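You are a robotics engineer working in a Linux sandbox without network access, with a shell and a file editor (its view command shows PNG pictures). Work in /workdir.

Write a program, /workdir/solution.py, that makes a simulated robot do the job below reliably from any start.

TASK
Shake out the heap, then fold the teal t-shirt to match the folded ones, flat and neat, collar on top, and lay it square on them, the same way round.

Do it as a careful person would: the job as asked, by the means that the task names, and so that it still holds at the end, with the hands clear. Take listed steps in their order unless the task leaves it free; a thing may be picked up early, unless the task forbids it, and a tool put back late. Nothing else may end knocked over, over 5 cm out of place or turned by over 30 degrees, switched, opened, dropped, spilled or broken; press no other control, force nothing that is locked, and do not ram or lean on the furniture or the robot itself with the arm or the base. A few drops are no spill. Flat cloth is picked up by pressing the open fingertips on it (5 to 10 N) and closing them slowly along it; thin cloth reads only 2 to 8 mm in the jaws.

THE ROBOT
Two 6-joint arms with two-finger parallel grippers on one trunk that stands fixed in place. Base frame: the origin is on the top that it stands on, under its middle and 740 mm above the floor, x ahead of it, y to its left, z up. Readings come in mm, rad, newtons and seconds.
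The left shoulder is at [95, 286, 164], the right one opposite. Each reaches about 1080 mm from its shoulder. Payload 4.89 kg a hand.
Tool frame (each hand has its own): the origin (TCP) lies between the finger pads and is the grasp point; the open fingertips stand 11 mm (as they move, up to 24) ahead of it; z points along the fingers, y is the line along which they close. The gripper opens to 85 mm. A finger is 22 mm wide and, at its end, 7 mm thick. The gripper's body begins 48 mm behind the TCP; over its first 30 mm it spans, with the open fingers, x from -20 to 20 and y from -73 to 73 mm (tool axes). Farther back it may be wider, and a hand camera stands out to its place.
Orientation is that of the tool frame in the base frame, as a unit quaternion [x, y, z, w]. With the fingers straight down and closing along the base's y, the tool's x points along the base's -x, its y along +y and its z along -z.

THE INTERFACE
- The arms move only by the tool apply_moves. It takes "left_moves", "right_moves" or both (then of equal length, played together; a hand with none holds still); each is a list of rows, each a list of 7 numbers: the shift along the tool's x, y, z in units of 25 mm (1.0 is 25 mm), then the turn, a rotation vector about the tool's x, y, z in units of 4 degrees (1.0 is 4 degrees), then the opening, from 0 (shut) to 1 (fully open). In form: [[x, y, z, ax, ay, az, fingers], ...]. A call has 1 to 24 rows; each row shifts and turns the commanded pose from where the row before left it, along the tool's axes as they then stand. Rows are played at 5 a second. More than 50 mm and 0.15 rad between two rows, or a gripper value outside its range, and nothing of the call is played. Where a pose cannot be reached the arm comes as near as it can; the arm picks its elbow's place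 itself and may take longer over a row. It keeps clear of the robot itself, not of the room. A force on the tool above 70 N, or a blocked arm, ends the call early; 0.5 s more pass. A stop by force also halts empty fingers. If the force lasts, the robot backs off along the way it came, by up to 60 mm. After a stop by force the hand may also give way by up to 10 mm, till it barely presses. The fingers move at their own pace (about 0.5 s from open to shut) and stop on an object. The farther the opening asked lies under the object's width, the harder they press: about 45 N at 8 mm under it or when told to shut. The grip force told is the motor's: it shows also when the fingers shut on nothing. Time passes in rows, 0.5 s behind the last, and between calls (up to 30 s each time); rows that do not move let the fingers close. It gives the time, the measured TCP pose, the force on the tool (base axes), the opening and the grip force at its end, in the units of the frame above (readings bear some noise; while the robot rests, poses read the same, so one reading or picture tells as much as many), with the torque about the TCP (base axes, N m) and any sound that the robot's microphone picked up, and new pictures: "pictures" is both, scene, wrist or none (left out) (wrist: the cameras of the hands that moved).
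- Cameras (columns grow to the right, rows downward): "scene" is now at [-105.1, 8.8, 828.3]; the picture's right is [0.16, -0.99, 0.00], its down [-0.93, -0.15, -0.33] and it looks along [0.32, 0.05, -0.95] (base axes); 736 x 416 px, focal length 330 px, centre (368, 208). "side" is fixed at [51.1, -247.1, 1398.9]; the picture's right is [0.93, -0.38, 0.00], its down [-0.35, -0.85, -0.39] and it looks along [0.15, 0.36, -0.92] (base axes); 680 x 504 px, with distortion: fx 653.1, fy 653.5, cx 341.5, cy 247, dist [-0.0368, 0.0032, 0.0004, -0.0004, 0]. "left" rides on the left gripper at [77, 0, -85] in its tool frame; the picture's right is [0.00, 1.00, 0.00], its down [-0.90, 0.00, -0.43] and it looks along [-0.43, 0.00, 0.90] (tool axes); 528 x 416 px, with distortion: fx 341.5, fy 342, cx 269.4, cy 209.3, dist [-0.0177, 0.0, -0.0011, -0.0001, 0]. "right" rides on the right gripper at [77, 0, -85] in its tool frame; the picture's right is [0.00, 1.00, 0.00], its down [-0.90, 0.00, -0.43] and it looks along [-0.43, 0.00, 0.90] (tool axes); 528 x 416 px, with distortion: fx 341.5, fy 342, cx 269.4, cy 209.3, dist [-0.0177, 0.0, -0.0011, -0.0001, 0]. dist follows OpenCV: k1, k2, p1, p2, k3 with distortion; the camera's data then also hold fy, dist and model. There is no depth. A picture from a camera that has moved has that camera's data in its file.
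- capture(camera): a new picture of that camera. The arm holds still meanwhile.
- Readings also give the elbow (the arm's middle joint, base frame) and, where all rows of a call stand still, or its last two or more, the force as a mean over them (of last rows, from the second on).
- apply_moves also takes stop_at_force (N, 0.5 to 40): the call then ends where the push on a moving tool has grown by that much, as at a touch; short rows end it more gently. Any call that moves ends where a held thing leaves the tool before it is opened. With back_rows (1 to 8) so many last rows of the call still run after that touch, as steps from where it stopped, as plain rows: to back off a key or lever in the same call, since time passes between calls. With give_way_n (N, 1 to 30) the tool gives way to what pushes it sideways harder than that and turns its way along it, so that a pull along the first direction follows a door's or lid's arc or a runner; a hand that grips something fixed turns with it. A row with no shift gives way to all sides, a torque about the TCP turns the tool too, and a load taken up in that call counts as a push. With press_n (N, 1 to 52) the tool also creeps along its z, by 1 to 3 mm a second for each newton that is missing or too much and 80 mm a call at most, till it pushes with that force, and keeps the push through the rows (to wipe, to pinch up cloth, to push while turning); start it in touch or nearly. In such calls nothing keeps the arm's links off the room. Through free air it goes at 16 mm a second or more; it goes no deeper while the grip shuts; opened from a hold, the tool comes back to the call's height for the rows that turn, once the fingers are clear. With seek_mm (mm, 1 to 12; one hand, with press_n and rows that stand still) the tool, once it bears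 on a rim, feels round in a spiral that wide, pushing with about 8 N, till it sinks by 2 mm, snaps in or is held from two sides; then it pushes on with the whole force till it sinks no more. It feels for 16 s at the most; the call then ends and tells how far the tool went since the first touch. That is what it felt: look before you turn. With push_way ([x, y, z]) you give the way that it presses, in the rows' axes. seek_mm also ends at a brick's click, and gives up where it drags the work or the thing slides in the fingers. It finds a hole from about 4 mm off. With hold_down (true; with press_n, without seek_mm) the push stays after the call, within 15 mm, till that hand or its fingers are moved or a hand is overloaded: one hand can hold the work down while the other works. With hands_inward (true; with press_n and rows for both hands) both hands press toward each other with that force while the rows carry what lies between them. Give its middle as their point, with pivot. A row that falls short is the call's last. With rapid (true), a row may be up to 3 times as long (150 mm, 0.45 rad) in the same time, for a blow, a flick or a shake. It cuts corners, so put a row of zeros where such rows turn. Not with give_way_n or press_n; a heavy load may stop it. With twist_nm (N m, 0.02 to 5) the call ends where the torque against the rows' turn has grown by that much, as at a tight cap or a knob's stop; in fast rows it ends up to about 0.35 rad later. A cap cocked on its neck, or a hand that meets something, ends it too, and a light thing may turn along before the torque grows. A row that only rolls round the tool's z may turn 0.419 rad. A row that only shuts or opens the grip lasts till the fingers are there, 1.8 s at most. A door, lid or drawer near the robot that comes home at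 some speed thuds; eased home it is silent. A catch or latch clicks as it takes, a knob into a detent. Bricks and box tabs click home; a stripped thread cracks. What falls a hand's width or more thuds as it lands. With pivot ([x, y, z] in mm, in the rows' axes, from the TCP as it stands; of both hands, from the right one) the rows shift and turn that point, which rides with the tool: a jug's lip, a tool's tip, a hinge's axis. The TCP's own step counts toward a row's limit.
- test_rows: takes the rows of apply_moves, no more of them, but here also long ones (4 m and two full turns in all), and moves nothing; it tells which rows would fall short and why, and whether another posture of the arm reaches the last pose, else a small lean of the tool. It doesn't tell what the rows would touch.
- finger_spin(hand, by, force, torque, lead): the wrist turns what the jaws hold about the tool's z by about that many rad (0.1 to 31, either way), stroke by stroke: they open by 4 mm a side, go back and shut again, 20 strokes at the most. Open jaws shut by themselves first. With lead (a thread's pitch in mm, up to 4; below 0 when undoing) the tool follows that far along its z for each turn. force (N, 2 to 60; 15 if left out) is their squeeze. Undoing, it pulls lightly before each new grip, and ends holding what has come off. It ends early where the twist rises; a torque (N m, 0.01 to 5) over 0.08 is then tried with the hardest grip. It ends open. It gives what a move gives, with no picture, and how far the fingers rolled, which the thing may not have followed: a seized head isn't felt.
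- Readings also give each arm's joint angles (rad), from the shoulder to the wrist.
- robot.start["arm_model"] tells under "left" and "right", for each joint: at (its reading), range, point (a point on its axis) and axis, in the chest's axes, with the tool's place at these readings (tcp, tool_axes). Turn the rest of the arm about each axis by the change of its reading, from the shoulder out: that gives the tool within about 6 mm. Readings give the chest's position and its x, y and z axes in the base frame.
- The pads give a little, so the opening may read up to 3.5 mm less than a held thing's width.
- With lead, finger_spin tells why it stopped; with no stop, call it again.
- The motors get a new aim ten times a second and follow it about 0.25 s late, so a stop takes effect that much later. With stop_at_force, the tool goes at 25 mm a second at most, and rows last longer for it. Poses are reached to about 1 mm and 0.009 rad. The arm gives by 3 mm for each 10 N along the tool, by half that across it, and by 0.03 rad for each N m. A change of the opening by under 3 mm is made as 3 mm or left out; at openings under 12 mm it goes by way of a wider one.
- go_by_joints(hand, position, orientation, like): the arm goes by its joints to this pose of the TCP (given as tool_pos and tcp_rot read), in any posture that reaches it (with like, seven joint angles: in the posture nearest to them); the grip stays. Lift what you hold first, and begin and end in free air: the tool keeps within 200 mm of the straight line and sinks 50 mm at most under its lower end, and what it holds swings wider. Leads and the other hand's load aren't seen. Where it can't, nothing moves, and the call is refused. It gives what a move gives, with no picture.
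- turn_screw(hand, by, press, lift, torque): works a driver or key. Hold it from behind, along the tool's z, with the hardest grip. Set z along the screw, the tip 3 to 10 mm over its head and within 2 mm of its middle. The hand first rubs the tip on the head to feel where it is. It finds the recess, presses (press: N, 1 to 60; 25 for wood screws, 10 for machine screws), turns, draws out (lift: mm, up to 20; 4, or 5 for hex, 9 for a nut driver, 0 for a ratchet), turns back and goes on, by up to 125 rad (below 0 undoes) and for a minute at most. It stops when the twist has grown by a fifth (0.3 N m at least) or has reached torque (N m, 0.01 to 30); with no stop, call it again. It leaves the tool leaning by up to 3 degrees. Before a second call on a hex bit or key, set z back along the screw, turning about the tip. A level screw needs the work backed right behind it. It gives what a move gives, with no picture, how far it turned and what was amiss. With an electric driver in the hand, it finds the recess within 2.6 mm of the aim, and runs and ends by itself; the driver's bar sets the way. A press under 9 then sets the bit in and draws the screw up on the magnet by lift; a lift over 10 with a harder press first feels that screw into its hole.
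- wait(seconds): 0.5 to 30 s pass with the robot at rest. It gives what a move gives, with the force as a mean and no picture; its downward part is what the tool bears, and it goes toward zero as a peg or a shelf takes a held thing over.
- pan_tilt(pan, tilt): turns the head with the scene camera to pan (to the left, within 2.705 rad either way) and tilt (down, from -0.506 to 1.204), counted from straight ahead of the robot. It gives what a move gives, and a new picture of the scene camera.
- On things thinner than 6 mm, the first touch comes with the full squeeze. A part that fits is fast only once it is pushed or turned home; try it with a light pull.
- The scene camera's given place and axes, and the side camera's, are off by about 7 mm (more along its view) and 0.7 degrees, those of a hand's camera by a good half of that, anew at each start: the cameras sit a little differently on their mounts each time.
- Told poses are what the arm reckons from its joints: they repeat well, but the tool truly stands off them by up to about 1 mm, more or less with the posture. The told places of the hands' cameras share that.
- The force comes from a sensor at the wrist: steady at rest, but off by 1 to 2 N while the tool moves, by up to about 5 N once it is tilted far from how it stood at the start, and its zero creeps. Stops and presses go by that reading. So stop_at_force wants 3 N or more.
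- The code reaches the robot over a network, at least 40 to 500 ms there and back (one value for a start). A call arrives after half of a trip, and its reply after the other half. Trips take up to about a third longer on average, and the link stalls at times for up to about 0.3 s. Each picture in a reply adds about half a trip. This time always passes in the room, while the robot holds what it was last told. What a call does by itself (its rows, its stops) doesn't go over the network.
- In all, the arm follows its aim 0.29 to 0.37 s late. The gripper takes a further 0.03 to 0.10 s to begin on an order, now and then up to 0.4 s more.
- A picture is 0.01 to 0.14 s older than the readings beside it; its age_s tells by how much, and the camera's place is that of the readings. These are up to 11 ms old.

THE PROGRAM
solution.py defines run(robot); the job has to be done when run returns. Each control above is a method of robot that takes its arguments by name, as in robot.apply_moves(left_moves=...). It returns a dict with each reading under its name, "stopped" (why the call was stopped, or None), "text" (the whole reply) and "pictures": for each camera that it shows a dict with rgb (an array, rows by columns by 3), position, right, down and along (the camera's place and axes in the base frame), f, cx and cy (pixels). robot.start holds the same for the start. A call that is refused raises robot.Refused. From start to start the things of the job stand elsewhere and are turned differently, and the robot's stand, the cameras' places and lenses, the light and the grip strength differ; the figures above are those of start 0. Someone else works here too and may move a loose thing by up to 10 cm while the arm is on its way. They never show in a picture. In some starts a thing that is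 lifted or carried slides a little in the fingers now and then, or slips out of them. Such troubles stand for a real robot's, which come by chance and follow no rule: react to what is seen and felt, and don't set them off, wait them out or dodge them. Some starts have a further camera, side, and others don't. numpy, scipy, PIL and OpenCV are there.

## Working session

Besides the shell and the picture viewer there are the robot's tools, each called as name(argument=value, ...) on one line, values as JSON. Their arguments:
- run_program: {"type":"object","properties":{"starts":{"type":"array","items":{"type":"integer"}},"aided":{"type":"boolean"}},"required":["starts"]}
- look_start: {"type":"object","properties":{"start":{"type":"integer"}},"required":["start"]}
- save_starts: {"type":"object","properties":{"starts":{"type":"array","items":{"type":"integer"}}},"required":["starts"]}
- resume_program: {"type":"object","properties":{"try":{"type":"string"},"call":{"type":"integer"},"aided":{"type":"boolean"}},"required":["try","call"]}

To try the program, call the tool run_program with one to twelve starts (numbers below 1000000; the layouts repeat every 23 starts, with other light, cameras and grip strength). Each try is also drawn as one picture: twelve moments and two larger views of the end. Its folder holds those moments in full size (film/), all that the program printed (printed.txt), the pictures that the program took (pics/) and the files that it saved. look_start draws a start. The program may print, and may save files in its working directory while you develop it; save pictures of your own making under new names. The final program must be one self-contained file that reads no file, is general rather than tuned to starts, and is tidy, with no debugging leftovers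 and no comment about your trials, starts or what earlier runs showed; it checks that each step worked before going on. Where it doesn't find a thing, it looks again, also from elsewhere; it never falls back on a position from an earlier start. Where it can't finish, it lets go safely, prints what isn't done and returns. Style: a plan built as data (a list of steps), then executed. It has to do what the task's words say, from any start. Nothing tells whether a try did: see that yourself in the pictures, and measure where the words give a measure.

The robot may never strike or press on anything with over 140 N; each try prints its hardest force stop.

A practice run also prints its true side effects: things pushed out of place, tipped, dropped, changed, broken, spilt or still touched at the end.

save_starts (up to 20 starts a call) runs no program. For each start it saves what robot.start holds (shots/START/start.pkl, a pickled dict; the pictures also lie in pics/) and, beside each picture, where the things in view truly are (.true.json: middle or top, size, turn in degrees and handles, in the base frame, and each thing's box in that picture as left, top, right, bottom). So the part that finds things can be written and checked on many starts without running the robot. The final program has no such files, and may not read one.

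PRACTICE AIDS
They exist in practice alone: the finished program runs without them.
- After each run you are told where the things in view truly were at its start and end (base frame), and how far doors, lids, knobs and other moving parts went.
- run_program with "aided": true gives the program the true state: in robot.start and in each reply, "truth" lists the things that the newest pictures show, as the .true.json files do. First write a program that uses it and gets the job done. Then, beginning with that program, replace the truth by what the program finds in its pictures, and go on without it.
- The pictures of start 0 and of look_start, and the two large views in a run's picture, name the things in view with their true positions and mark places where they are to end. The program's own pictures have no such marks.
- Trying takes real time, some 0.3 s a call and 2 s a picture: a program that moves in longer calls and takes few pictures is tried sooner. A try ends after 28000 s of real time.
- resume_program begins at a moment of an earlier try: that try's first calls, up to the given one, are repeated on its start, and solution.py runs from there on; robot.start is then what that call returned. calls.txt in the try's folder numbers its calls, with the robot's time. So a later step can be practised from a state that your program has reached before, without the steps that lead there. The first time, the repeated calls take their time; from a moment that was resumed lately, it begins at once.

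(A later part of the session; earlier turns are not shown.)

```bash
cd /workdir; cat src/a_kin.py src/b_move.py src/c_hold.py
```

```text
import itertools

import cv2
import numpy as np
from scipy import ndimage, optimize
from scipy.spatial.transform import Rotation

# ---------------------------------------------------------------- geometry

HANDS = ("left", "right")
OTHER = {"left": "right", "right": "left"}
SIDE = {"left": 1.0, "right": -1.0}
UP = np.array([0.0, 0.0, 1.0])


def unit(v):
    v = np.asarray(v, float)
    return v / np.maximum(np.linalg.norm(v, axis=-1, keepdims=True), 1e-9)


def norm(v):
    return np.linalg.norm(v, axis=-1)


def heading(angle):
    return np.array([np.cos(angle), np.sin(angle)])


def bearing(v):
    return float(np.arctan2(v[1], v[0]))


def perp(v):
    return np.array([-v[1], v[0]])


def wrap(angle):
    return (angle + np.pi) % (2 * np.pi) - np.pi


def at(xy, z):
    return np.array([xy[0], xy[1], z], float)


def spin(vector):
    return Rotation.from_rotvec(vector).as_matrix()


def fingers_down(yaw, lean=0.0, toward=0.0):
    """Tool axes with the camera on the side opposite to yaw, the fingers leaning toward a bearing."""
    upright = spin(UP * yaw) @ np.diag([-1.0, 1.0, -1.0])
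    return spin(lean * np.array([np.sin(toward), -np.cos(toward), 0.0])) @ upright


# ---------------------------------------------------------------- the arms' model

UPPER_ARM, FOREARM, WRIST_OFFSET, WRIST_LINK, TOOL_LENGTH = 425.0, 392.0, 134.0, 100.0, 242.0
SHOULDER = {hand: np.array([60.0, 420.0 * SIDE[hand], 164.0]) for hand in HANDS}
JOINT_LOW = np.array([-2.82, -1.52, 0.035, -1.01, -2.82, -2.91])
JOINT_HIGH = np.array([2.82, 1.81, 2.83, 4.62, 2.82, 2.91])
LINK_RADII = np.array([68, 62, 52, 62, 45, 46, 46, 46, 36, 24, 33], float)
ARMS_APART = 16.0
MAST = (np.array([[0, 0, 0], [40, 0, 165], [0, 0, 170], [-130, -30, 830]], float),
        np.array([[0, 0, 160], [-70, 0, 165], [-120, 0, 780], [-130, 30, 830]], float),
        np.array([42, 36, 24, 65], float))


def arm_plane(hand, yaw):
    zero = np.zeros_like(yaw)
    ahead = np.stack([np.cos(yaw), np.sin(yaw), zero], -1)
    return ahead, SIDE[hand] * np.stack([np.sin(yaw), -np.cos(yaw), zero], -1)


def forward(hand, q):
    """Tool places, tool axes and link capsules for rows of six joint angles."""
    q = np.atleast_2d(q)
    ahead, inward = arm_plane(hand, -SIDE[hand] * q[:, 0])

    def tilted(angle):
        return np.sin(angle)[:, None] * ahead + np.cos(angle)[:, None] * UP

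    base = SHOULDER[hand] + 0 * ahead
    elbow = base + UPPER_ARM * tilted(q[:, 1])
    wrist1 = elbow + FOREARM * tilted(q[:, 1] + q[:, 2])
    pitch = q[:, 1] + q[:, 2] - q[:, 3]
    link = tilted(pitch + np.pi / 2)
    wrist2 = wrist1 + WRIST_OFFSET * inward
    wrist3 = wrist2 + WRIST_LINK * link
    z = -np.sin(q[:, 4:5]) * tilted(pitch) + np.cos(q[:, 4:5]) * inward
    roll = -SIDE[hand] * q[:, 5:6]
    x = -np.cos(roll) * link - np.sin(roll) * np.cross(z, link)
    y = np.cross(z, x)
    tcp = wrist3 + TOOL_LENGTH * z
    ends = [(base * [1, 1, 0], base + 30 * UP), (base, base + 150 * inward),
            (base + 138 * inward, elbow + 138 * inward), (elbow + 153 * inward, elbow + 7 * inward),
            (elbow + 7 * inward, wrist1 + 7 * inward), (wrist1 - 10 * inward, wrist2),
            (wrist2 - 15 * link, wrist3), (wrist3 - 15 * z, tcp - 115 * z),
            (tcp - 45 * y - 58 * z, tcp + 45 * y - 58 * z), (tcp + 30 * x - 120 * z, tcp + 78 * x - 90 * z),
            (tcp - 50 * z, tcp + 8 * z)]
    links = (np.stack([a for a, _ in ends], 1), np.stack([b for _, b in ends], 1), LINK_RADII)
    return tcp, np.stack([x, y, z], -1), links


def inverse(hand, places, axes):
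    """Joint angles (elbow up, wrist unflipped) for tool poses; NaN where out of reach."""
    places, axes = np.reshape(places, (-1, 3)), np.reshape(axes, (-1, 3, 3))
    side, z = SIDE[hand], axes[:, :, 2]
    w = places - TOOL_LENGTH * z - SHOULDER[hand]
    with np.errstate(invalid="ignore"):
        yaw = np.arctan2(w[:, 1], w[:, 0]) + side * np.arcsin(WRIST_OFFSET / norm(w[:, :2]))
        ahead, inward = arm_plane(hand, yaw)
        swing = np.arccos(np.clip((z * inward).sum(1), -1, 1))
        pitch = np.arctan2(-(z * ahead).sum(1), -z[:, 2])
        link = np.cos(pitch)[:, None] * ahead - np.sin(pitch)[:, None] * UP
        out = (w * ahead).sum(1) - WRIST_LINK * np.cos(pitch)
        high = w[:, 2] + WRIST_LINK * np.sin(pitch)
        elbow = np.arccos((out ** 2 + high ** 2 - UPPER_ARM ** 2 - FOREARM ** 2) / (2 * UPPER_ARM * FOREARM))
        lift = np.arctan2(out, high) - np.arctan2(FOREARM * np.sin(elbow), UPPER_ARM + FOREARM * np.cos(elbow))
        x = axes[:, :, 0]
        roll = np.arctan2(-(x * np.cross(z, link)).sum(1), -(x * link).sum(1))
    return np.stack([-side * yaw, lift, elbow, lift + elbow - pitch, swing, -side * roll], 1)


def part(links, index):
    return links[0][..., index, :], links[1][..., index, :], links[2][index]


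def gap(first, second):
    """Least distance between two sets of capsules, for each row of poses."""
    p, d1 = first[0][..., :, None, :], (first[1] - first[0])[..., :, None, :]
    q, d2 = second[0][..., None, :, :], (second[1] - second[0])[..., None, :, :]
    r = p - q

    def dot(u, v):
        return np.einsum("...i,...i->...", u, v)

    a, e, b, c, f = dot(d1, d1) + 1e-6, dot(d2, d2) + 1e-6, dot(d1, d2), dot(d1, r), dot(d2, r)
    s = np.clip((b * f - c * e) / np.maximum(a * e - b * b, 1e-6), 0, 1)
    t = np.clip((b * s + f) / e, 0, 1)
    s = np.clip((b * t - c) / a, 0, 1)
    apart = norm(r + s[..., None] * d1 - t[..., None] * d2) - first[2][:, None] - second[2][None, :]
    return apart.min((-1, -2))


def own_room(hand, q):
    """Room (mm) that an arm has to the mast, itself, the table and its joints' ends; below 0 it has none."""
    q = np.atleast_2d(q)
    valid = np.isfinite(q).all(1)
    q = np.where(valid[:, None], q, 0.0)
    links = forward(hand, q)[2]
    lowest = np.minimum(links[0][:, 3:10, 2], links[1][:, 3:10, 2]) - LINK_RADII[3:10]
    joints = np.minimum(q - JOINT_LOW, JOINT_HIGH - q).min(1)
    room = np.min([gap(part(links, slice(2, 11)), MAST),
                   gap(part(links, slice(5, 11)), part(links, slice(0, 3))),
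                   gap(part(links, slice(8, 11)), part(links, slice(4, 5))),
                   lowest[:, :4].min(1) - 50, lowest[:, 4:].min(1) + 30,
                   400 * (joints - 0.04), 300 * (q[:, 2] - 0.25), 200 * (np.sin(q[:, 4]) - 0.25)], 0)
    return np.where(valid, room, -1e3)


def room_between(left_q, right_q):
    left, right = (forward(hand, np.nan_to_num(q))[2] for hand, q in zip(HANDS, (left_q, right_q)))
    return gap(left, right) - ARMS_APART


# ---------------------------------------------------------------- moving

ROW_MM, ROW_RAD, ROWS_A_CALL = 48.0, 0.145, 24
LEAST_ROOM = 8.0


class Trouble(Exception):
    """A step did not work out; the plan goes on from what is seen then."""


def blend(start, end, shares):
    """Poses on the straight way between two poses."""
    turn = Rotation.from_matrix(start[1].T @ end[1]).as_rotvec()
    shares = np.asarray(shares, float)[:, None]
    return start[0] + shares * (end[0] - start[0]), start[1] @ spin(shares * turn)


def steps_of(track):
    places, axes = track
    turns = Rotation.from_matrix(np.swapaxes(axes[:-1], 1, 2) @ axes[1:]).as_rotvec()
    return np.einsum("nji,nj->ni", axes[:-1], np.diff(places, axis=0)), turns


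def through(poses, samples=12):
    """A finely sampled track through poses, straight from each to the next."""
    shares = np.arange(1, samples + 1) / samples
    legs = [blend(a, b, shares) for a, b in zip(poses, poses[1:])]
    return (np.concatenate([[poses[0][0]]] + [leg[0] for leg in legs]),
            np.concatenate([[poses[0][1]]] + [leg[1] for leg in legs]))


def paced(tracks, row_mm, row_rad):
    """The tracks cut into rows that take each hand no faster than asked."""
    effort = 1e-6
    for track in tracks.values():
        shifts, turns = steps_of(track)
        effort = np.maximum(effort, np.maximum(norm(shifts) / row_mm, norm(turns) / row_rad))
    time = np.concatenate([[0], np.cumsum(effort)])
    marks = np.interp(np.linspace(0, time[-1], int(np.ceil(time[-1])) + 1), time, np.arange(len(time)))
    index = np.minimum(marks.astype(int), len(time) - 2)
    share = (marks - index)[:, None]
    result = {}
    for hand, (places, axes) in tracks.items():
        turns = steps_of((places, axes))[1][index]
        result[hand] = (places[index] + share * (places[index + 1] - places[index]), axes[index] @ spin(share * turns))
    return result


class Arms:
    """Both arms: readings, checked moves and pictures."""

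    def __init__(self, robot):
        self.robot, self.now = robot, robot.start
        self.opening = {hand: 0.0 if self.width(hand) < 20 else min(1.0, self.width(hand) / 85) for hand in HANDS}
        self.dice = np.random.default_rng(0)

    def place(self, hand):
        return np.array(self.now[hand + "_tool_pos"], float)

    def axes(self, hand):
        return Rotation.from_quat(self.now[hand + "_tcp_rot"]).as_matrix()

    def pose(self, hand):
        return self.place(hand), self.axes(hand)

    def joints(self, hand):
        return np.delete(np.array(self.now[hand + "_joint angles"], float), 2)

    def width(self, hand):
        return self.now[hand + "_width"]

    def force(self, hand):
        return np.array(self.now[hand + "_ft_force"], float)

    def call(self, control, **arguments):
        try:
            self.now = {**self.now, **getattr(self.robot, control)(**arguments)}
        except self.robot.Refused as refusal:
            raise Trouble(f"{control} was refused: {refusal}")
        return self.now

    def picture(self, camera):
        return self.call("capture", camera=camera)["pictures"][camera]

    def room(self, joint_tracks):
        """Least room along joint tracks; an arm without one stands still."""
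        q = {hand: np.atleast_2d(joint_tracks.get(hand, self.joints(hand))) for hand in HANDS}
        room = room_between(q["left"], q["right"])
        for hand, track in joint_tracks.items():
            room = np.minimum(room, own_room(hand, track))
            if len(q[hand]) > 1 and not np.abs(np.diff(q[hand], axis=0)).max() < 2.0:
                return -1e3
        if len(room) > 2 and room[0] > -100:
            room = room + max(0.0, 2 * LEAST_ROOM - room[0]) * np.linspace(1, 0, len(room))
        return float(room.min())

    def track_room(self, tracks):
        return self.room({hand: inverse(hand, *track) for hand, track in tracks.items()})

    def play(self, tracks, opening=None, speed=240.0, rest=0, **options):
        """Plays tracks that begin at the hands' present poses, at a speed in mm a second."""
        pace = speed / 5
        rows = {}
        for hand, track in paced(tracks, pace, ROW_RAD * max(1.0, pace / ROW_MM)).items():
            shifts, turns = steps_of(track)
            self.opening[hand] = (opening or {}).get(hand, self.opening[hand])
            steps = np.vstack([np.hstack([shifts / 25, np.degrees(turns) / 4]), np.zeros((rest, 6))])
            rows[hand] = np.hstack([steps, np.full((len(steps), 1), self.opening[hand])])
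        if pace > ROW_MM:
            options["rapid"] = True
        stopped = self.send(rows, **options)
        if "stop_at_force" not in options:
            if stopped or max(norm(self.place(hand) - places[-1]) for hand, (places, _) in tracks.items()) > 15:
                raise Trouble(stopped or "an arm fell short")

    def send(self, rows, **options):
        count = len(next(iter(rows.values())))
        for chunk in np.array_split(np.arange(count), -(-count // ROWS_A_CALL)):
            self.call("apply_moves", **{hand + "_moves": np.asarray(rows[hand], float)[chunk].tolist() for hand in rows},
                      **options)
            if self.now["stopped"]:
                break
        for hand in rows:
            self.opening[hand] = float(rows[hand][-1][6])
        return self.now["stopped"]

    def lines(self, ways):
        return {hand: through([self.pose(hand)] + list(poses)) for hand, poses in ways.items()}

    def go(self, ways, **options):
        """Takes each hand straight through its list of poses."""
        tracks = self.lines(ways)
        if self.track_room(tracks) < 0:
            raise Trouble("no room for the arms on this way")
        self.play(tracks, **options)

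    def shift(self, offsets, **options):
        self.go({hand: [(self.place(hand) + offset, self.axes(hand))] for hand, offset in offsets.items()}, **options)

    def grip(self, openings, rows=1, **options):
        return self.send({hand: [[0] * 6 + [opening]] * rows for hand, opening in openings.items()}, **options)

    def free_way(self, goals, floor, keep_off=None):
        """Joint tracks to the goal poses, with the tools above a floor and clear of the capsules keep_off."""
        ends = {hand: (self.joints(hand), inverse(hand, *goal)[0]) for hand, goal in goals.items()}
        if not all(np.isfinite(end).all() for _, end in ends.values()):
            raise Trouble("a pose is out of reach")
        share = np.linspace(0, 1, 25)[:, None]
        best = (-1e9, None)
        for attempt in range(160):
            tracks, room = {}, 1e3
            for hand, (start, end) in ends.items():
                reach = min(attempt, 60) / 60 * np.array([0.7, 0.5, 0.6, 0.6, 0.5, 0.0])
                timing = share ** np.exp(self.dice.normal() * min(attempt, 20) / 40)
                tracks[hand] = start + timing * (end - start) + np.sin(np.pi * share) * self.dice.normal(size=6) * reach
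                places, _, links = forward(hand, tracks[hand])
                limit = np.minimum(floor, np.minimum(places[0, 2] + norm(places[:, :2] - places[0, :2]),
                                                     places[-1, 2] + norm(places[:, :2] - places[-1, :2])))
                room = min(room, (places[:, 2] - limit).min() + 32)
                if keep_off is not None:
                    off = gap(part(links, slice(3, 11)), keep_off)
                    room = min(room, off.min() + max(0.0, 25 - min(off[0], off[-1])))
            if room > best[0]:
                room = min(room, self.room(tracks))
            if room > best[0]:
                best = (room, tracks)
            if best[0] > 20 - attempt / 5 and best[0] > 0:
                return best[1]
        raise Trouble("no free way for the arms")

    def travel(self, goals, floor=120.0, keep_off=None, speed=500.0, **options):
        """Takes the hands to poses by a free way in joint space."""
        tracks = {}
        for hand, q in self.free_way(goals, floor, keep_off).items():
            places, axes, _ = forward(hand, q)
            places[0], axes[0] = self.pose(hand)
            tracks[hand] = (places, axes)
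        self.play(tracks, speed=speed, **options)


# ---------------------------------------------------------------- ways of the fingertips
# A way is a list of stations (fingertips' place, yaw, lean). A lean is a level vector that points
# where the fingers point; its length is their angle from the plumb line.

TIP_AHEAD = 22.0
ASIDE = {hand: (at((230, 770 * SIDE[hand]), 330), fingers_down(0.9 * SIDE[hand])) for hand in HANDS}
LEANS = [[0.0, 0.0]] + [size * heading(k * np.pi / 4) for size in (0.18, 0.36, 0.58, 0.8) for k in range(8)]
FREEDOM = np.array([[*lean, twist] for twist in (0.0, 0.55, -0.55) for lean in LEANS])
PINCH_LEANS = np.array([0.0, 0.15, -0.15, 0.3, -0.3, 0.45, -0.45, 0.6, -0.6, 0.72, -0.72])
KEPT, HOVER = 18, 40.0


def leaning(yaws, leans):
    """Tool axes for yaws and leans."""
    return spin(np.c_[leans[:, 1], -leans[:, 0], 0 * yaws]) @ spin(np.outer(yaws, UP)) @ fingers_down(0.0)


def shortfall(room):
    return np.maximum(0, 28 - room) / 25 + 100 * (room < LEAST_ROOM)


def choices(hand, station, pinch, keep_off, rival):
    """The best poses near a station, as places, axes, links, offsets from it, costs and joint angles.

    A pinch may lean only along the fingers' width, so that both touch. rival is the other hand's place."""
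    tip, yaw, lean = station
    offsets = np.outer(PINCH_LEANS, [*heading(yaw), 0]) if pinch else FREEDOM
    axes = leaning(yaw + offsets[:, 2], lean + offsets[:, :2])
    places = tip - TIP_AHEAD * axes[:, :, 2]
    q = inverse(hand, places, axes)
    links, room = forward(hand, np.nan_to_num(q))[2], own_room(hand, q)
    if pinch:
        room = np.minimum(room, own_room(hand, inverse(hand, places + HOVER * UP, axes)))
    if keep_off is not None:
        room = np.minimum(room, gap(part(links, slice(3, 10)), keep_off) + 15)
    cost = (1.0 if tip[2] < 90 else 0.4) * norm(offsets) + shortfall(room) + 100 * (norm(lean + offsets[:, :2]) > 1.02)
    crowding = np.maximum(0, 260 - norm(links[1][:, 5:8, :2] - rival[:2]).min(1)) / 120
    best = np.argsort(cost + crowding)[:KEPT]
    return places[best], axes[best], (links[0][best], links[1][best], links[2]), offsets[best], cost[best], np.nan_to_num(q[best])


def way_choices(hand, way, pinch, keep_off, rivals):
    """The choices at each station of a way, or None where one has none."""
    found = []
    for station, rival in zip(way, rivals):
        found.append(choices(hand, station, pinch and not found, keep_off, rival))
        if found[-1][4].min() >= 100:
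            return None
    return found


def best_poses(found, idle):
    """The cheapest run through the choices of one or both hands, as its cost and each hand's poses."""
    still = {hand: [(None, None, forward(hand, idle[hand])[2], np.zeros((1, 3)), np.zeros(1), np.zeros((1, 6)))]
             for hand in HANDS}
    stations = list(zip(*(found.get(hand) or still[hand] * len(next(iter(found.values()))) for hand in HANDS)))
    total, sources = 0.0, []
    for k, (left, right) in enumerate(stations):
        apart = gap(part((left[2][0][:, None], left[2][1][:, None], LINK_RADII), slice(2, 11)), part(right[2], slice(2, 11)))
        if k:
            left_step, right_step = (0.5 * norm(now[3][:, None] - before[3]) + 100 * (norm(now[5][:, None] - before[5]) > 3)
                                     for now, before in zip(stations[k], stations[k - 1]))
            sums = (total + left_step[:, None, :, None] + right_step[None, :, None, :]).reshape(*apart.shape, -1)
            sources.append((sums.argmin(-1), total.shape))
            total = sums.min(-1)
        total = total + left[4][:, None] + right[4] + shortfall(apart - ARMS_APART)
    picks = [np.unravel_index(np.argmin(total), total.shape)]
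    for source, shape in reversed(sources):
        picks.insert(0, np.unravel_index(source[picks[0]], shape))
    return float(total.min()), {hand: [(options[0][pick[HANDS.index(hand)]], options[1][pick[HANDS.index(hand)]])
                                       for options, pick in zip(found[hand], picks)] for hand in found}


def passable(poses, pinch, idle):
    """Whether the arms have room all along the straight legs between their poses."""
    q = {hand: inverse(hand, *through([(stops[0][0] + pinch * HOVER * UP, stops[0][1])] + stops, 5)) for hand, stops in poses.items()}
    return (all(own_room(hand, track).min() > 2 and np.abs(np.diff(track, axis=0)).max() < 2 for hand, track in q.items())
            and room_between(*(q.get(hand, idle[hand]) for hand in HANDS)).min() > 2)


def plan_ways(ways, turns=None, hands=None, keep_off=None, pinch=True, idle=None):
    """Shares out one or two ways among the hands; returns the cost and each hand's poses (None where nothing fits).

    turns lists for each way the changes of its yaw that would do as well."""
    idle = idle or {hand: inverse(hand, *ASIDE[hand])[0] for hand in HANDS}
    trials = []
    for order in [hands] if hands else itertools.permutations(HANDS, len(ways)):
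        options = []
        for k, (hand, way) in enumerate(zip(order, ways)):
            rivals = [station[0] for station in ways[1 - k]] if len(ways) == 2 else [forward(OTHER[hand], idle[OTHER[hand]])[0][0]] * len(way)
            options.append([])
            for turn, flip in itertools.product(turns[k] if turns else (0.0,), (0.0, np.pi) if pinch else (0.0,)):
                found = way_choices(hand, [(tip, yaw + turn + flip, lean) for tip, yaw, lean in way], pinch, keep_off, rivals)
                if found:
                    options[-1].append((0.8 * abs(turn), sum(station[4].min() for station in found), found))
            if not options[-1]:
                break
        for pair in itertools.product(*options):
            trials.append((sum(extra + least for extra, least, _ in pair), sum(extra for extra, _, _ in pair),
                           {hand: found for hand, (_, _, found) in zip(order, pair)}))
    best = (100.0, None)
    for least, extra, found in sorted(trials, key=lambda trial: trial[0])[:36]:
        if least < best[0] - 0.2:
            cost, poses = best_poses(found, idle)
            if cost + extra < best[0] and passable(poses, pinch, idle):
                best = (cost + extra, poses)
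    return best


class Hands(Arms):
    """Moves told by where the fingertips go."""

    def tip(self, hand):
        return self.place(hand) + TIP_AHEAD * self.axes(hand)[:, 2]

    def yaw(self, hand):
        axes = self.axes(hand)
        swing = np.cross(axes[:, 2], -UP)
        upright = spin(unit(swing) * np.arctan2(norm(swing), -axes[2, 2])) @ axes
        return bearing(-upright[:, 0])

    def carry(self, ways, turns=(0.0,), **options):
        """Takes the fingertips of the hands from where they are along their ways."""
        _, poses = plan_ways(list(ways.values()), [turns] * len(ways), tuple(ways), pinch=False,
                             idle={hand: self.joints(hand) for hand in HANDS})
        if poses is None:
            raise Trouble("no room for the arms there")
        self.go(poses, **options)
```

```bash
cd /workdir; cat src/d_see.py src/e_shape.py src/g_site.py src/h_cloth.py
```

```text
# ---------------------------------------------------------------- seeing

CELL = 2.0
GRID_X, GRID_Y = np.arange(-300.0, 1000.0, CELL), np.arange(-800.0, 800.0, CELL)
GRID = np.stack(np.meshgrid(GRID_X, GRID_Y, indexing="ij"), -1)
CORNER = GRID[0, 0]


def project(camera, points):
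    """Pixels of points in the base frame; far outside the picture for what the camera cannot see."""
    offset = np.asarray(points, float) - camera["position"]
    depth = offset @ np.asarray(camera["along"])
    x, y = (offset @ np.asarray(camera[axis]) / np.maximum(depth, 1.0) for axis in ("right", "down"))
    k1, k2, p1, p2, k3 = camera.get("dist", [0.0] * 5)
    r2 = x * x + y * y
    radial = 1 + r2 * (k1 + r2 * (k2 + r2 * k3))
    pixels = np.stack([camera["f"] * (x * radial + 2 * p1 * x * y + p2 * (r2 + 2 * x * x)) + camera["cx"],
                       camera.get("fy", camera["f"]) * (y * radial + p1 * (r2 + 2 * y * y) + 2 * p2 * x * y)
                       + camera["cy"]], -1)
    return np.where(((depth < 1) | (r2 > 4))[..., None], -1e4, pixels)


def colours(rgb):
    """Masks of teal cloth, purple print and wood, by ratios that brightness does not change."""
    smooth = cv2.GaussianBlur(rgb.astype(np.float32), (0, 0), 0.8) + 6
    green, blue = np.log(smooth[..., 1] / smooth[..., 0]), np.log(smooth[..., 2] / smooth[..., 1])
    return ((green > 0.14) & (green - 1.3 * blue > 0.27), (blue > 0.28) & (green < -0.05),
            (green < -0.1) & (blue < -0.2) & (blue < green + 0.12))


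def disc(radius):
    return cv2.getStructuringElement(cv2.MORPH_ELLIPSE, (2 * int(round(radius / CELL)) + 1,) * 2)


def grown(mask, radius):
    change = cv2.dilate if radius > 0 else cv2.erode
    return change(mask.astype(np.uint8), disc(abs(radius))) > 0


def area(mask):
    return float(mask.sum()) * CELL ** 2


def blobs(mask):
    """The connected parts of a mask, largest first."""
    count, labels, stats, _ = cv2.connectedComponentsWithStats(mask.astype(np.uint8), connectivity=4)
    return [labels == 1 + k for k in np.argsort(-stats[1:, cv2.CC_STAT_AREA])[:6]]


def sample(grid, points):
    cells = (np.asarray(points, float)[..., :2] - CORNER) / CELL
    return ndimage.map_coordinates(np.asarray(grid, np.float32), np.moveaxis(np.atleast_2d(cells), -1, 0), order=1,
                                   mode="nearest").reshape(cells.shape[:-1])


def filled(polygon):
    cells = np.round((np.asarray(polygon) - CORNER)[:, ::-1] / CELL * 8).astype(np.int32)
    return cv2.fillPoly(np.zeros(GRID.shape[:2], np.uint8), [cells], 1, shift=3) > 0


def depth_in(mask):
    """Signed distance to a mask's edge, positive inside."""
    inside, outside = (cv2.distanceTransform(m.astype(np.uint8), cv2.DIST_L2, 5) for m in (mask, ~mask))
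    return CELL * np.where(mask, inside - 0.5, 0.5 - outside)


def resampled(line, step):
    run = np.concatenate([[0], np.cumsum(norm(np.diff(line, axis=0)))])
    marks = np.linspace(0, run[-1], max(2, int(round(run[-1] / step)) + 1))
    return np.stack([np.interp(marks, run, line[:, k]) for k in range(2)], 1)


def outline(mask, step=CELL):
    """The outer edge of a mask, counter-clockwise seen from above, in even steps."""
    found = max(cv2.findContours(mask.astype(np.uint8), cv2.RETR_EXTERNAL, cv2.CHAIN_APPROX_NONE)[0], key=len)
    line = ndimage.gaussian_filter1d(found[:, 0, ::-1] * CELL + CORNER, 1.2, axis=0, mode="wrap")
    if (line[:, 0] * np.roll(line[:, 1], -1) - line[:, 1] * np.roll(line[:, 0], -1)).sum() < 0:
        line = line[::-1]
    return resampled(np.vstack([line, line[:1]]), step)[:-1]


def robot_cover(arms, name, camera):
    """The pixels of a picture that the robot itself may hide."""
    cover = np.zeros(camera["rgb"].shape[:2], np.uint8)
    bodies = [part(MAST, slice(0, 3))]
    for hand in HANDS:
        links = part(forward(hand, arms.joints(hand))[2], slice(0, 7 if hand == name else 10))
        bodies.append((links[0][0], links[1][0], links[2]))
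        for side in (-1, 1):
            inner = arms.width(hand) / 2 - 1
            finger = [(x * half, side * y, z) for x in (-1, 1) for half, z, reach in ((12, 25 - inner / 3.2, 12), (16, -55, 34))
                      for y in (inner, inner + reach)]
            pixels = project(camera, arms.place(hand) + np.array(finger) @ arms.axes(hand).T)
            if (pixels > -1e4).all():
                cv2.fillConvexPoly(cover, cv2.convexHull(pixels.astype(np.int32)), 1)
    for starts, ends, radii in bodies:
        for start, end, radius in zip(starts, ends, radii):
            balls = np.linspace(start, end, int(norm(end - start) / 12) + 2)
            depths = (balls - camera["position"]) @ np.asarray(camera["along"])
            for pixel, depth, far in zip(project(camera, balls), depths, norm(balls - camera["position"])):
                if pixel[0] > -1e4 and far > 2.2 * radius + 60:
                    cv2.circle(cover, tuple(int(v) for v in pixel), int(camera["f"] * (radius + 2) * far / depth ** 2), 1, -1)
    return cover


class View:
    """A picture laid onto a level plane."""

    def __init__(self, camera, cover, height):
        self.camera, self.cover, self.height = camera, cover, height
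        self.eye = np.asarray(camera["position"], float)
        pixels = project(camera, np.dstack([GRID, np.full(GRID.shape[:2], height)])).astype(np.float32)
        self.rgb = cv2.remap(camera["rgb"], pixels, None, cv2.INTER_LINEAR)
        self.seen = cv2.remap(1 - cover, pixels, None, cv2.INTER_NEAREST) > 0
        self.teal, self.purple, self.wood = (mask & self.seen for mask in colours(self.rgb))

    def level(self, height):
        return View(self.camera, self.cover, height)

    def hide(self, points):
        """Takes what lies behind the body with these corner points as not seen."""
        cast = self.eye + (points - self.eye) * ((self.eye[2] - self.height) / (self.eye[2] - points[:, 2]))[:, None]
        self.seen = self.seen & ~filled(cv2.convexHull(cast[:, :2].astype(np.float32))[:, 0])
        self.teal, self.purple, self.wood = (mask & self.seen for mask in (self.teal, self.purple, self.wood))
        return self

    def add(self, other):
        """Fills in from another view what this one does not show."""
        for name in ("teal", "purple", "wood", "seen"):
            setattr(self, name, np.where(self.seen, getattr(self, name), getattr(other, name)))


REST = {hand: (at((500, 470 * SIDE[hand]), 300), fingers_down(0.0)) for hand in HANDS}


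class Eyes(Hands):
    """Looks at places on the table with the cameras."""

    def __init__(self, robot):
        super().__init__(robot)
        self.mounts = {}
        for hand in HANDS:
            camera, (place, axes) = robot.start["pictures"][hand], self.pose(hand)
            self.mounts[hand] = {**camera, "position": axes.T @ (camera["position"] - place),
                                 **{axis: axes.T @ camera[axis] for axis in ("right", "down", "along")}}

    def view(self, name, height=4.0):
        camera = self.picture(name)
        return View(camera, robot_cover(self, name, camera), height)

    def head_view(self, target, height=4.0):
        toward = np.asarray(target, float) - self.robot.start["pictures"]["scene"]["position"]
        tilt = min(1.2, np.arctan2(-toward[2], norm(toward[:2])))
        camera = self.call("pan_tilt", pan=0.5 * bearing(toward), tilt=float(tilt))["pictures"]["scene"]
        return View(camera, robot_cover(self, "scene", camera), height)

    def lookouts(self, hand, points, other_q, keep_off):
        """Poses from which a hand's camera sees the points past the arms, and their costs."""
        mount, count = self.mounts[hand], 2500
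        middle = (points.min(0) + points.max(0)) / 2
        eyes = middle + self.dice.uniform([-130, -130, 300], [130, 130, 680], (count, 3))
        along = unit(middle + self.dice.uniform(-150, 150, (count, 3)) * [1, 1, 0] - eyes)
        right = unit(np.cross(along, np.c_[heading(self.dice.uniform(-np.pi, np.pi, count)).T, np.zeros(count)]))
        axes = np.stack([right, np.cross(along, right), along], -1) @ np.array([mount[k] for k in ("right", "down", "along")])
        axes = Rotation.from_matrix(axes).as_matrix()
        places = eyes - axes @ mount["position"]
        u, v = np.moveaxis(project(mount, (points - places[:, None]) @ axes), -1, 0)
        rows, columns = mount["rgb"].shape[:2]
        tip_u, tip_v = project(mount, [13, 38, 14])
        hidden = (v > tip_v - 6) & (abs(u - mount["cx"]) > tip_u - mount["cx"] - 6)
        cost = 20 * (hidden | (u < 6) | (v < 6) | (u > columns - 6) | (v > rows - 6)).mean(1)
        cost += (eyes[:, 2] - middle[2]) / 500 + 3 * norm((eyes - middle)[:, :2]) / (eyes[:, 2] - middle[2])
        best = np.argsort(cost)[:400]
        places, axes, eyes, cost = places[best], axes[best], eyes[best], cost[best]
        q = inverse(hand, places, axes)
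        links, others = forward(hand, np.nan_to_num(q))[2], forward(OTHER[hand], other_q)[2]
        room = np.minimum(own_room(hand, q), gap(links, others) - ARMS_APART)
        if keep_off is not None:
            room = np.minimum(room, gap(part(links, slice(3, 11)), keep_off))
        cost += shortfall(room) + 0.08 * np.nan_to_num(norm(q - self.joints(hand)))
        for point in points:
            ray = (eyes[:, None], point[None, None], np.zeros(1))
            cost += 20 / len(points) * (np.min([gap(ray, part(links, slice(0, 7))), gap(ray, others), gap(ray, MAST)], 0) < 0)
        return places, axes, cost

    def look(self, points, height=4.0, hands=HANDS, keep_off=None):
        """A view of points on the table from above, by one of the given hands; these end open."""
        points, options = np.c_[points, np.full(len(points), height)], []
        for hand in hands:
            resting = {OTHER[hand]: REST[OTHER[hand]]} if OTHER[hand] in hands else {}
            other_q = inverse(OTHER[hand], *REST[OTHER[hand]]) if resting else self.joints(OTHER[hand])
            places, axes, cost = self.lookouts(hand, points, other_q, keep_off)
            options += [(cost[k], hand, {hand: (places[k], axes[k]), **resting}) for k in np.argsort(cost)[:4]]
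        for _, hand, goals in sorted(options, key=lambda option: option[0]):
            try:
                self.travel(goals, keep_off=keep_off, opening=dict.fromkeys(hands, 1.0), rest=1)
                return self.view(hand, height)
            except Trouble:
                continue
        raise Trouble("no place to look from")


# ---------------------------------------------------------------- the shirt's shape

# Half of the flat shirt's edge as (along, across) in mm, from the back of the neck to the hem.
HALF_EDGE = np.array([[218, 0], [222, 30], [234, 52], [214, 100], [194, 147], [174, 190], [122, 262],
                      [42, 213], [48, 173], [-100, 166], [-234, 164], [-234, 0]], float)
EDGE = np.vstack([HALF_EDGE, HALF_EDGE[-2:0:-1] * [1, -1]])


class Frame:
    """A place and a direction on the table; its points are (along, across)."""

    def __init__(self, origin, angle):
        self.origin, self.angle = np.asarray(origin, float)[:2], float(angle)
        self.axes = np.array([heading(angle), perp(heading(angle))])

    def __call__(self, points):
        return self.origin + np.asarray(points, float) @ self.axes

    def local(self, points):
        return (np.asarray(points, float)[..., :2] - self.origin) @ self.axes.T


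def fit_edge(depth, model, frame, scale=8.0):
    """The frame near the given one that puts the model's points on a mask's edge, and their misses."""
    def misses(guess):
        return sample(depth, Frame(guess[:2], guess[2] / 200)(model))

    best = optimize.least_squares(misses, [*frame.origin, 200 * frame.angle], loss="cauchy", f_scale=scale,
                                  diff_step=None, x_scale=10.0, max_nfev=40)
    return Frame(best.x[:2], best.x[2] / 200), best.fun


# ---------------------------------------------------------------- the table and the pile

PILE_HALF, PILE_TOP = np.array([122.0, 107.0]), 50.0
BOARD_HALF = np.array([150.0, 128.0])
PRINT_AT = 35.0
CORNERS = np.array([[1, 1], [-1, 1], [-1, -1], [1, -1]], float)


def rim(half, step=40.0):
    return resampled(CORNERS[[0, 1, 2, 3, 0]] * half, step)[:-1]


def solid(view):
    """Cloth with its print, without specks."""
    return grown(grown(ndimage.binary_fill_holes(grown(view.teal | view.purple, 4)), -8), 4)


def find_table(view):
    """Signed distance to the edge of the wooden top that the robot stands on."""
    near = view.wood & (norm(GRID) < 330)
    if area(near) < 2e4:
        raise Trouble("the table is not seen")
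    ratios = np.diff(np.log(cv2.GaussianBlur(view.rgb.astype(np.float32), (0, 0), 1.5) + 6), axis=-1)
    like = view.seen & (norm(ratios - np.median(ratios[near], axis=0)) < 0.13)
    top = max(blobs(grown(grown(like, -5), 5)), key=lambda blob: area(blob & near))
    return depth_in(hull(top))


def find_pile(view):
    """The frame of the pile, its first axis from the collar to the fold, or None."""
    cloth, best = solid(view), (0.7, None)
    inside = np.vstack([rim(PILE_HALF - 18), rim(PILE_HALF / 2)])
    inner, outer = cloth + 0.6 * ~view.seen, (view.seen & ~cloth) + 0.6 * ~view.seen
    for mark in blobs(grown(grown(view.purple, 5), -5)):
        for angle in np.radians(np.arange(0, 360, 4)) if area(mark) > 1500 else ():
            frame = Frame(GRID[mark].mean(0) - PRINT_AT * heading(angle), angle)
            score = sample(inner, frame(inside)).mean() * sample(outer, frame(rim(PILE_HALF + 24))).mean()
            if score > best[0]:
                best = (score, frame)
    return best[1]


def hull(mask):
    return filled(cv2.convexHull(GRID[mask].astype(np.float32))[:, 0])


def measure_pile(view):
    """The pile's frame from a close view, or None."""
    rough = find_pile(view)
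    if rough is None:
        return None
    cloth = blobs(solid(view) & filled(rough(CORNERS * (PILE_HALF + 20))))[0]
    frame, misses = fit_edge(depth_in(hull(cloth)), rim(PILE_HALF - 3, 8.0), rough)
    return frame if np.median(np.abs(misses)) < 8 else None


POSTS, POST_RADII = np.array([[0, 0], SHOULDER["left"][:2], SHOULDER["right"][:2]]), np.array([42.0, 70.0, 70.0])


class Site:
    """The table with what stands on it, as distances from each of its points."""

    def __init__(self, table, pile):
        self.table, self.pile = table, pile
        self.posts = (norm(GRID[:, :, None] - POSTS) - POST_RADII).min(-1)
        self.board = -depth_in(filled(pile(CORNERS * BOARD_HALF)))
        self.free = np.min([table, self.posts, self.board], 0)
        self.pile_box = np.array([at(corner, z) for corner in pile(CORNERS * (PILE_HALF + 9)) for z in (8, PILE_TOP)])
        rods = [[at(pile([end, across]), 15) for across in (-70, 0, 70)] for end in (-85, 85)]
        self.pile_rods = (np.array(rods[0]), np.array(rods[1]), np.full(3, 42.0))

    def takes_pinch(self, point, way, opening):
        """Whether both fingers, closing along a way, come down on the free table."""
        return sample(self.free, point + np.outer([-1, 1], way) * (opening / 2 + 4)).min() > 8

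    def plan(self, ways, turns=None, hands=None):
        return plan_ways(ways, turns, hands, self.pile_rods)


# ---------------------------------------------------------------- reading the shirt

# The print as (along, across) from the gem's middle, which lies GEM_AT up from the shirt's middle.
GEM = np.array([[37, 33], [6, 52], [-52, 0], [6, -52], [37, -33]], float)
LETTERS = np.stack(np.meshgrid([-72.0, -68.0, -64.0], np.arange(-68.0, 69.0, 4)), -1).reshape(-1, 2)
GEM_AT = 89.0


def find_print(view, cloth):
    """The shirt's frame as its print tells it, or None where no whole gem shows."""
    ink = grown(cloth, -3) & view.seen & ~view.teal
    gems = [blob for blob in blobs(grown(grown(ink, -8), 8)) if area(blob & view.purple) > 1500]
    if not gems or not 3500 < area(gems[0]) < 9000:
        return None
    middle, depth, letters = GRID[gems[0]].mean(0), depth_in(gems[0]), ink & ~grown(gems[0], 4)
    edge = resampled(np.vstack([GEM, GEM[:1]]), 5)
    frames = [Frame(middle, angle) for angle in np.radians(np.arange(0, 360, 3))]
    best = min(frames, key=lambda frame: np.abs(sample(depth, frame(edge))).mean() - 8 * sample(letters, frame(LETTERS)).mean())
    return Frame(best([-GEM_AT, 0]), best.angle)


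def bends(line, reach=14.0):
    """How sharply an outline turns at each of its points; corners that stand out count above 0."""
    step = int(reach / CELL)
    ahead, behind = (np.roll(line, -step, 0) - line) @ [1, 1j], (line - np.roll(line, step, 0)) @ [1, 1j]
    return np.angle(ahead / behind)


def find_neck(line, printed=None):
    """The index of the neck's middle on an outline, and how sure that is (above 0: fairly)."""
    bend, best = bends(line), (-np.inf, 0)
    wide, index = np.abs(bends(line, 30.0)), np.arange(len(line))
    for half in (np.arange(44, 66, 2) / CELL).astype(int):
        ends = np.minimum([np.roll(bend, half), np.roll(bend, -half)], 1.1)
        first, second = np.roll(line, half, 0), np.roll(line, -half, 0)
        dip = ((line - first) * perp(unit(second - first).T).T).sum(1)
        shoulders = np.mean([np.roll(wide, side * (half + k)) for side in (-1, 1) for k in (20, 30)], 0)
        score = (0.7 * ends.min(0) + 0.3 * ends.mean(0) + np.minimum(dip, 12) / 40 - np.maximum(0, dip - 26) / 20
                 - 0.6 * shoulders - np.abs(norm(second - first) - 106) / 80 - 0.4)
        if printed is not None:
            off = np.maximum(norm(first - printed([234, -52])), norm(second - printed([234, 52])))
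            score += 0.5 - np.maximum(0, off - 25) / 50
        best = max(best, (score.max(), int(index[np.argmax(score)])))
    return best[1], best[0]
```

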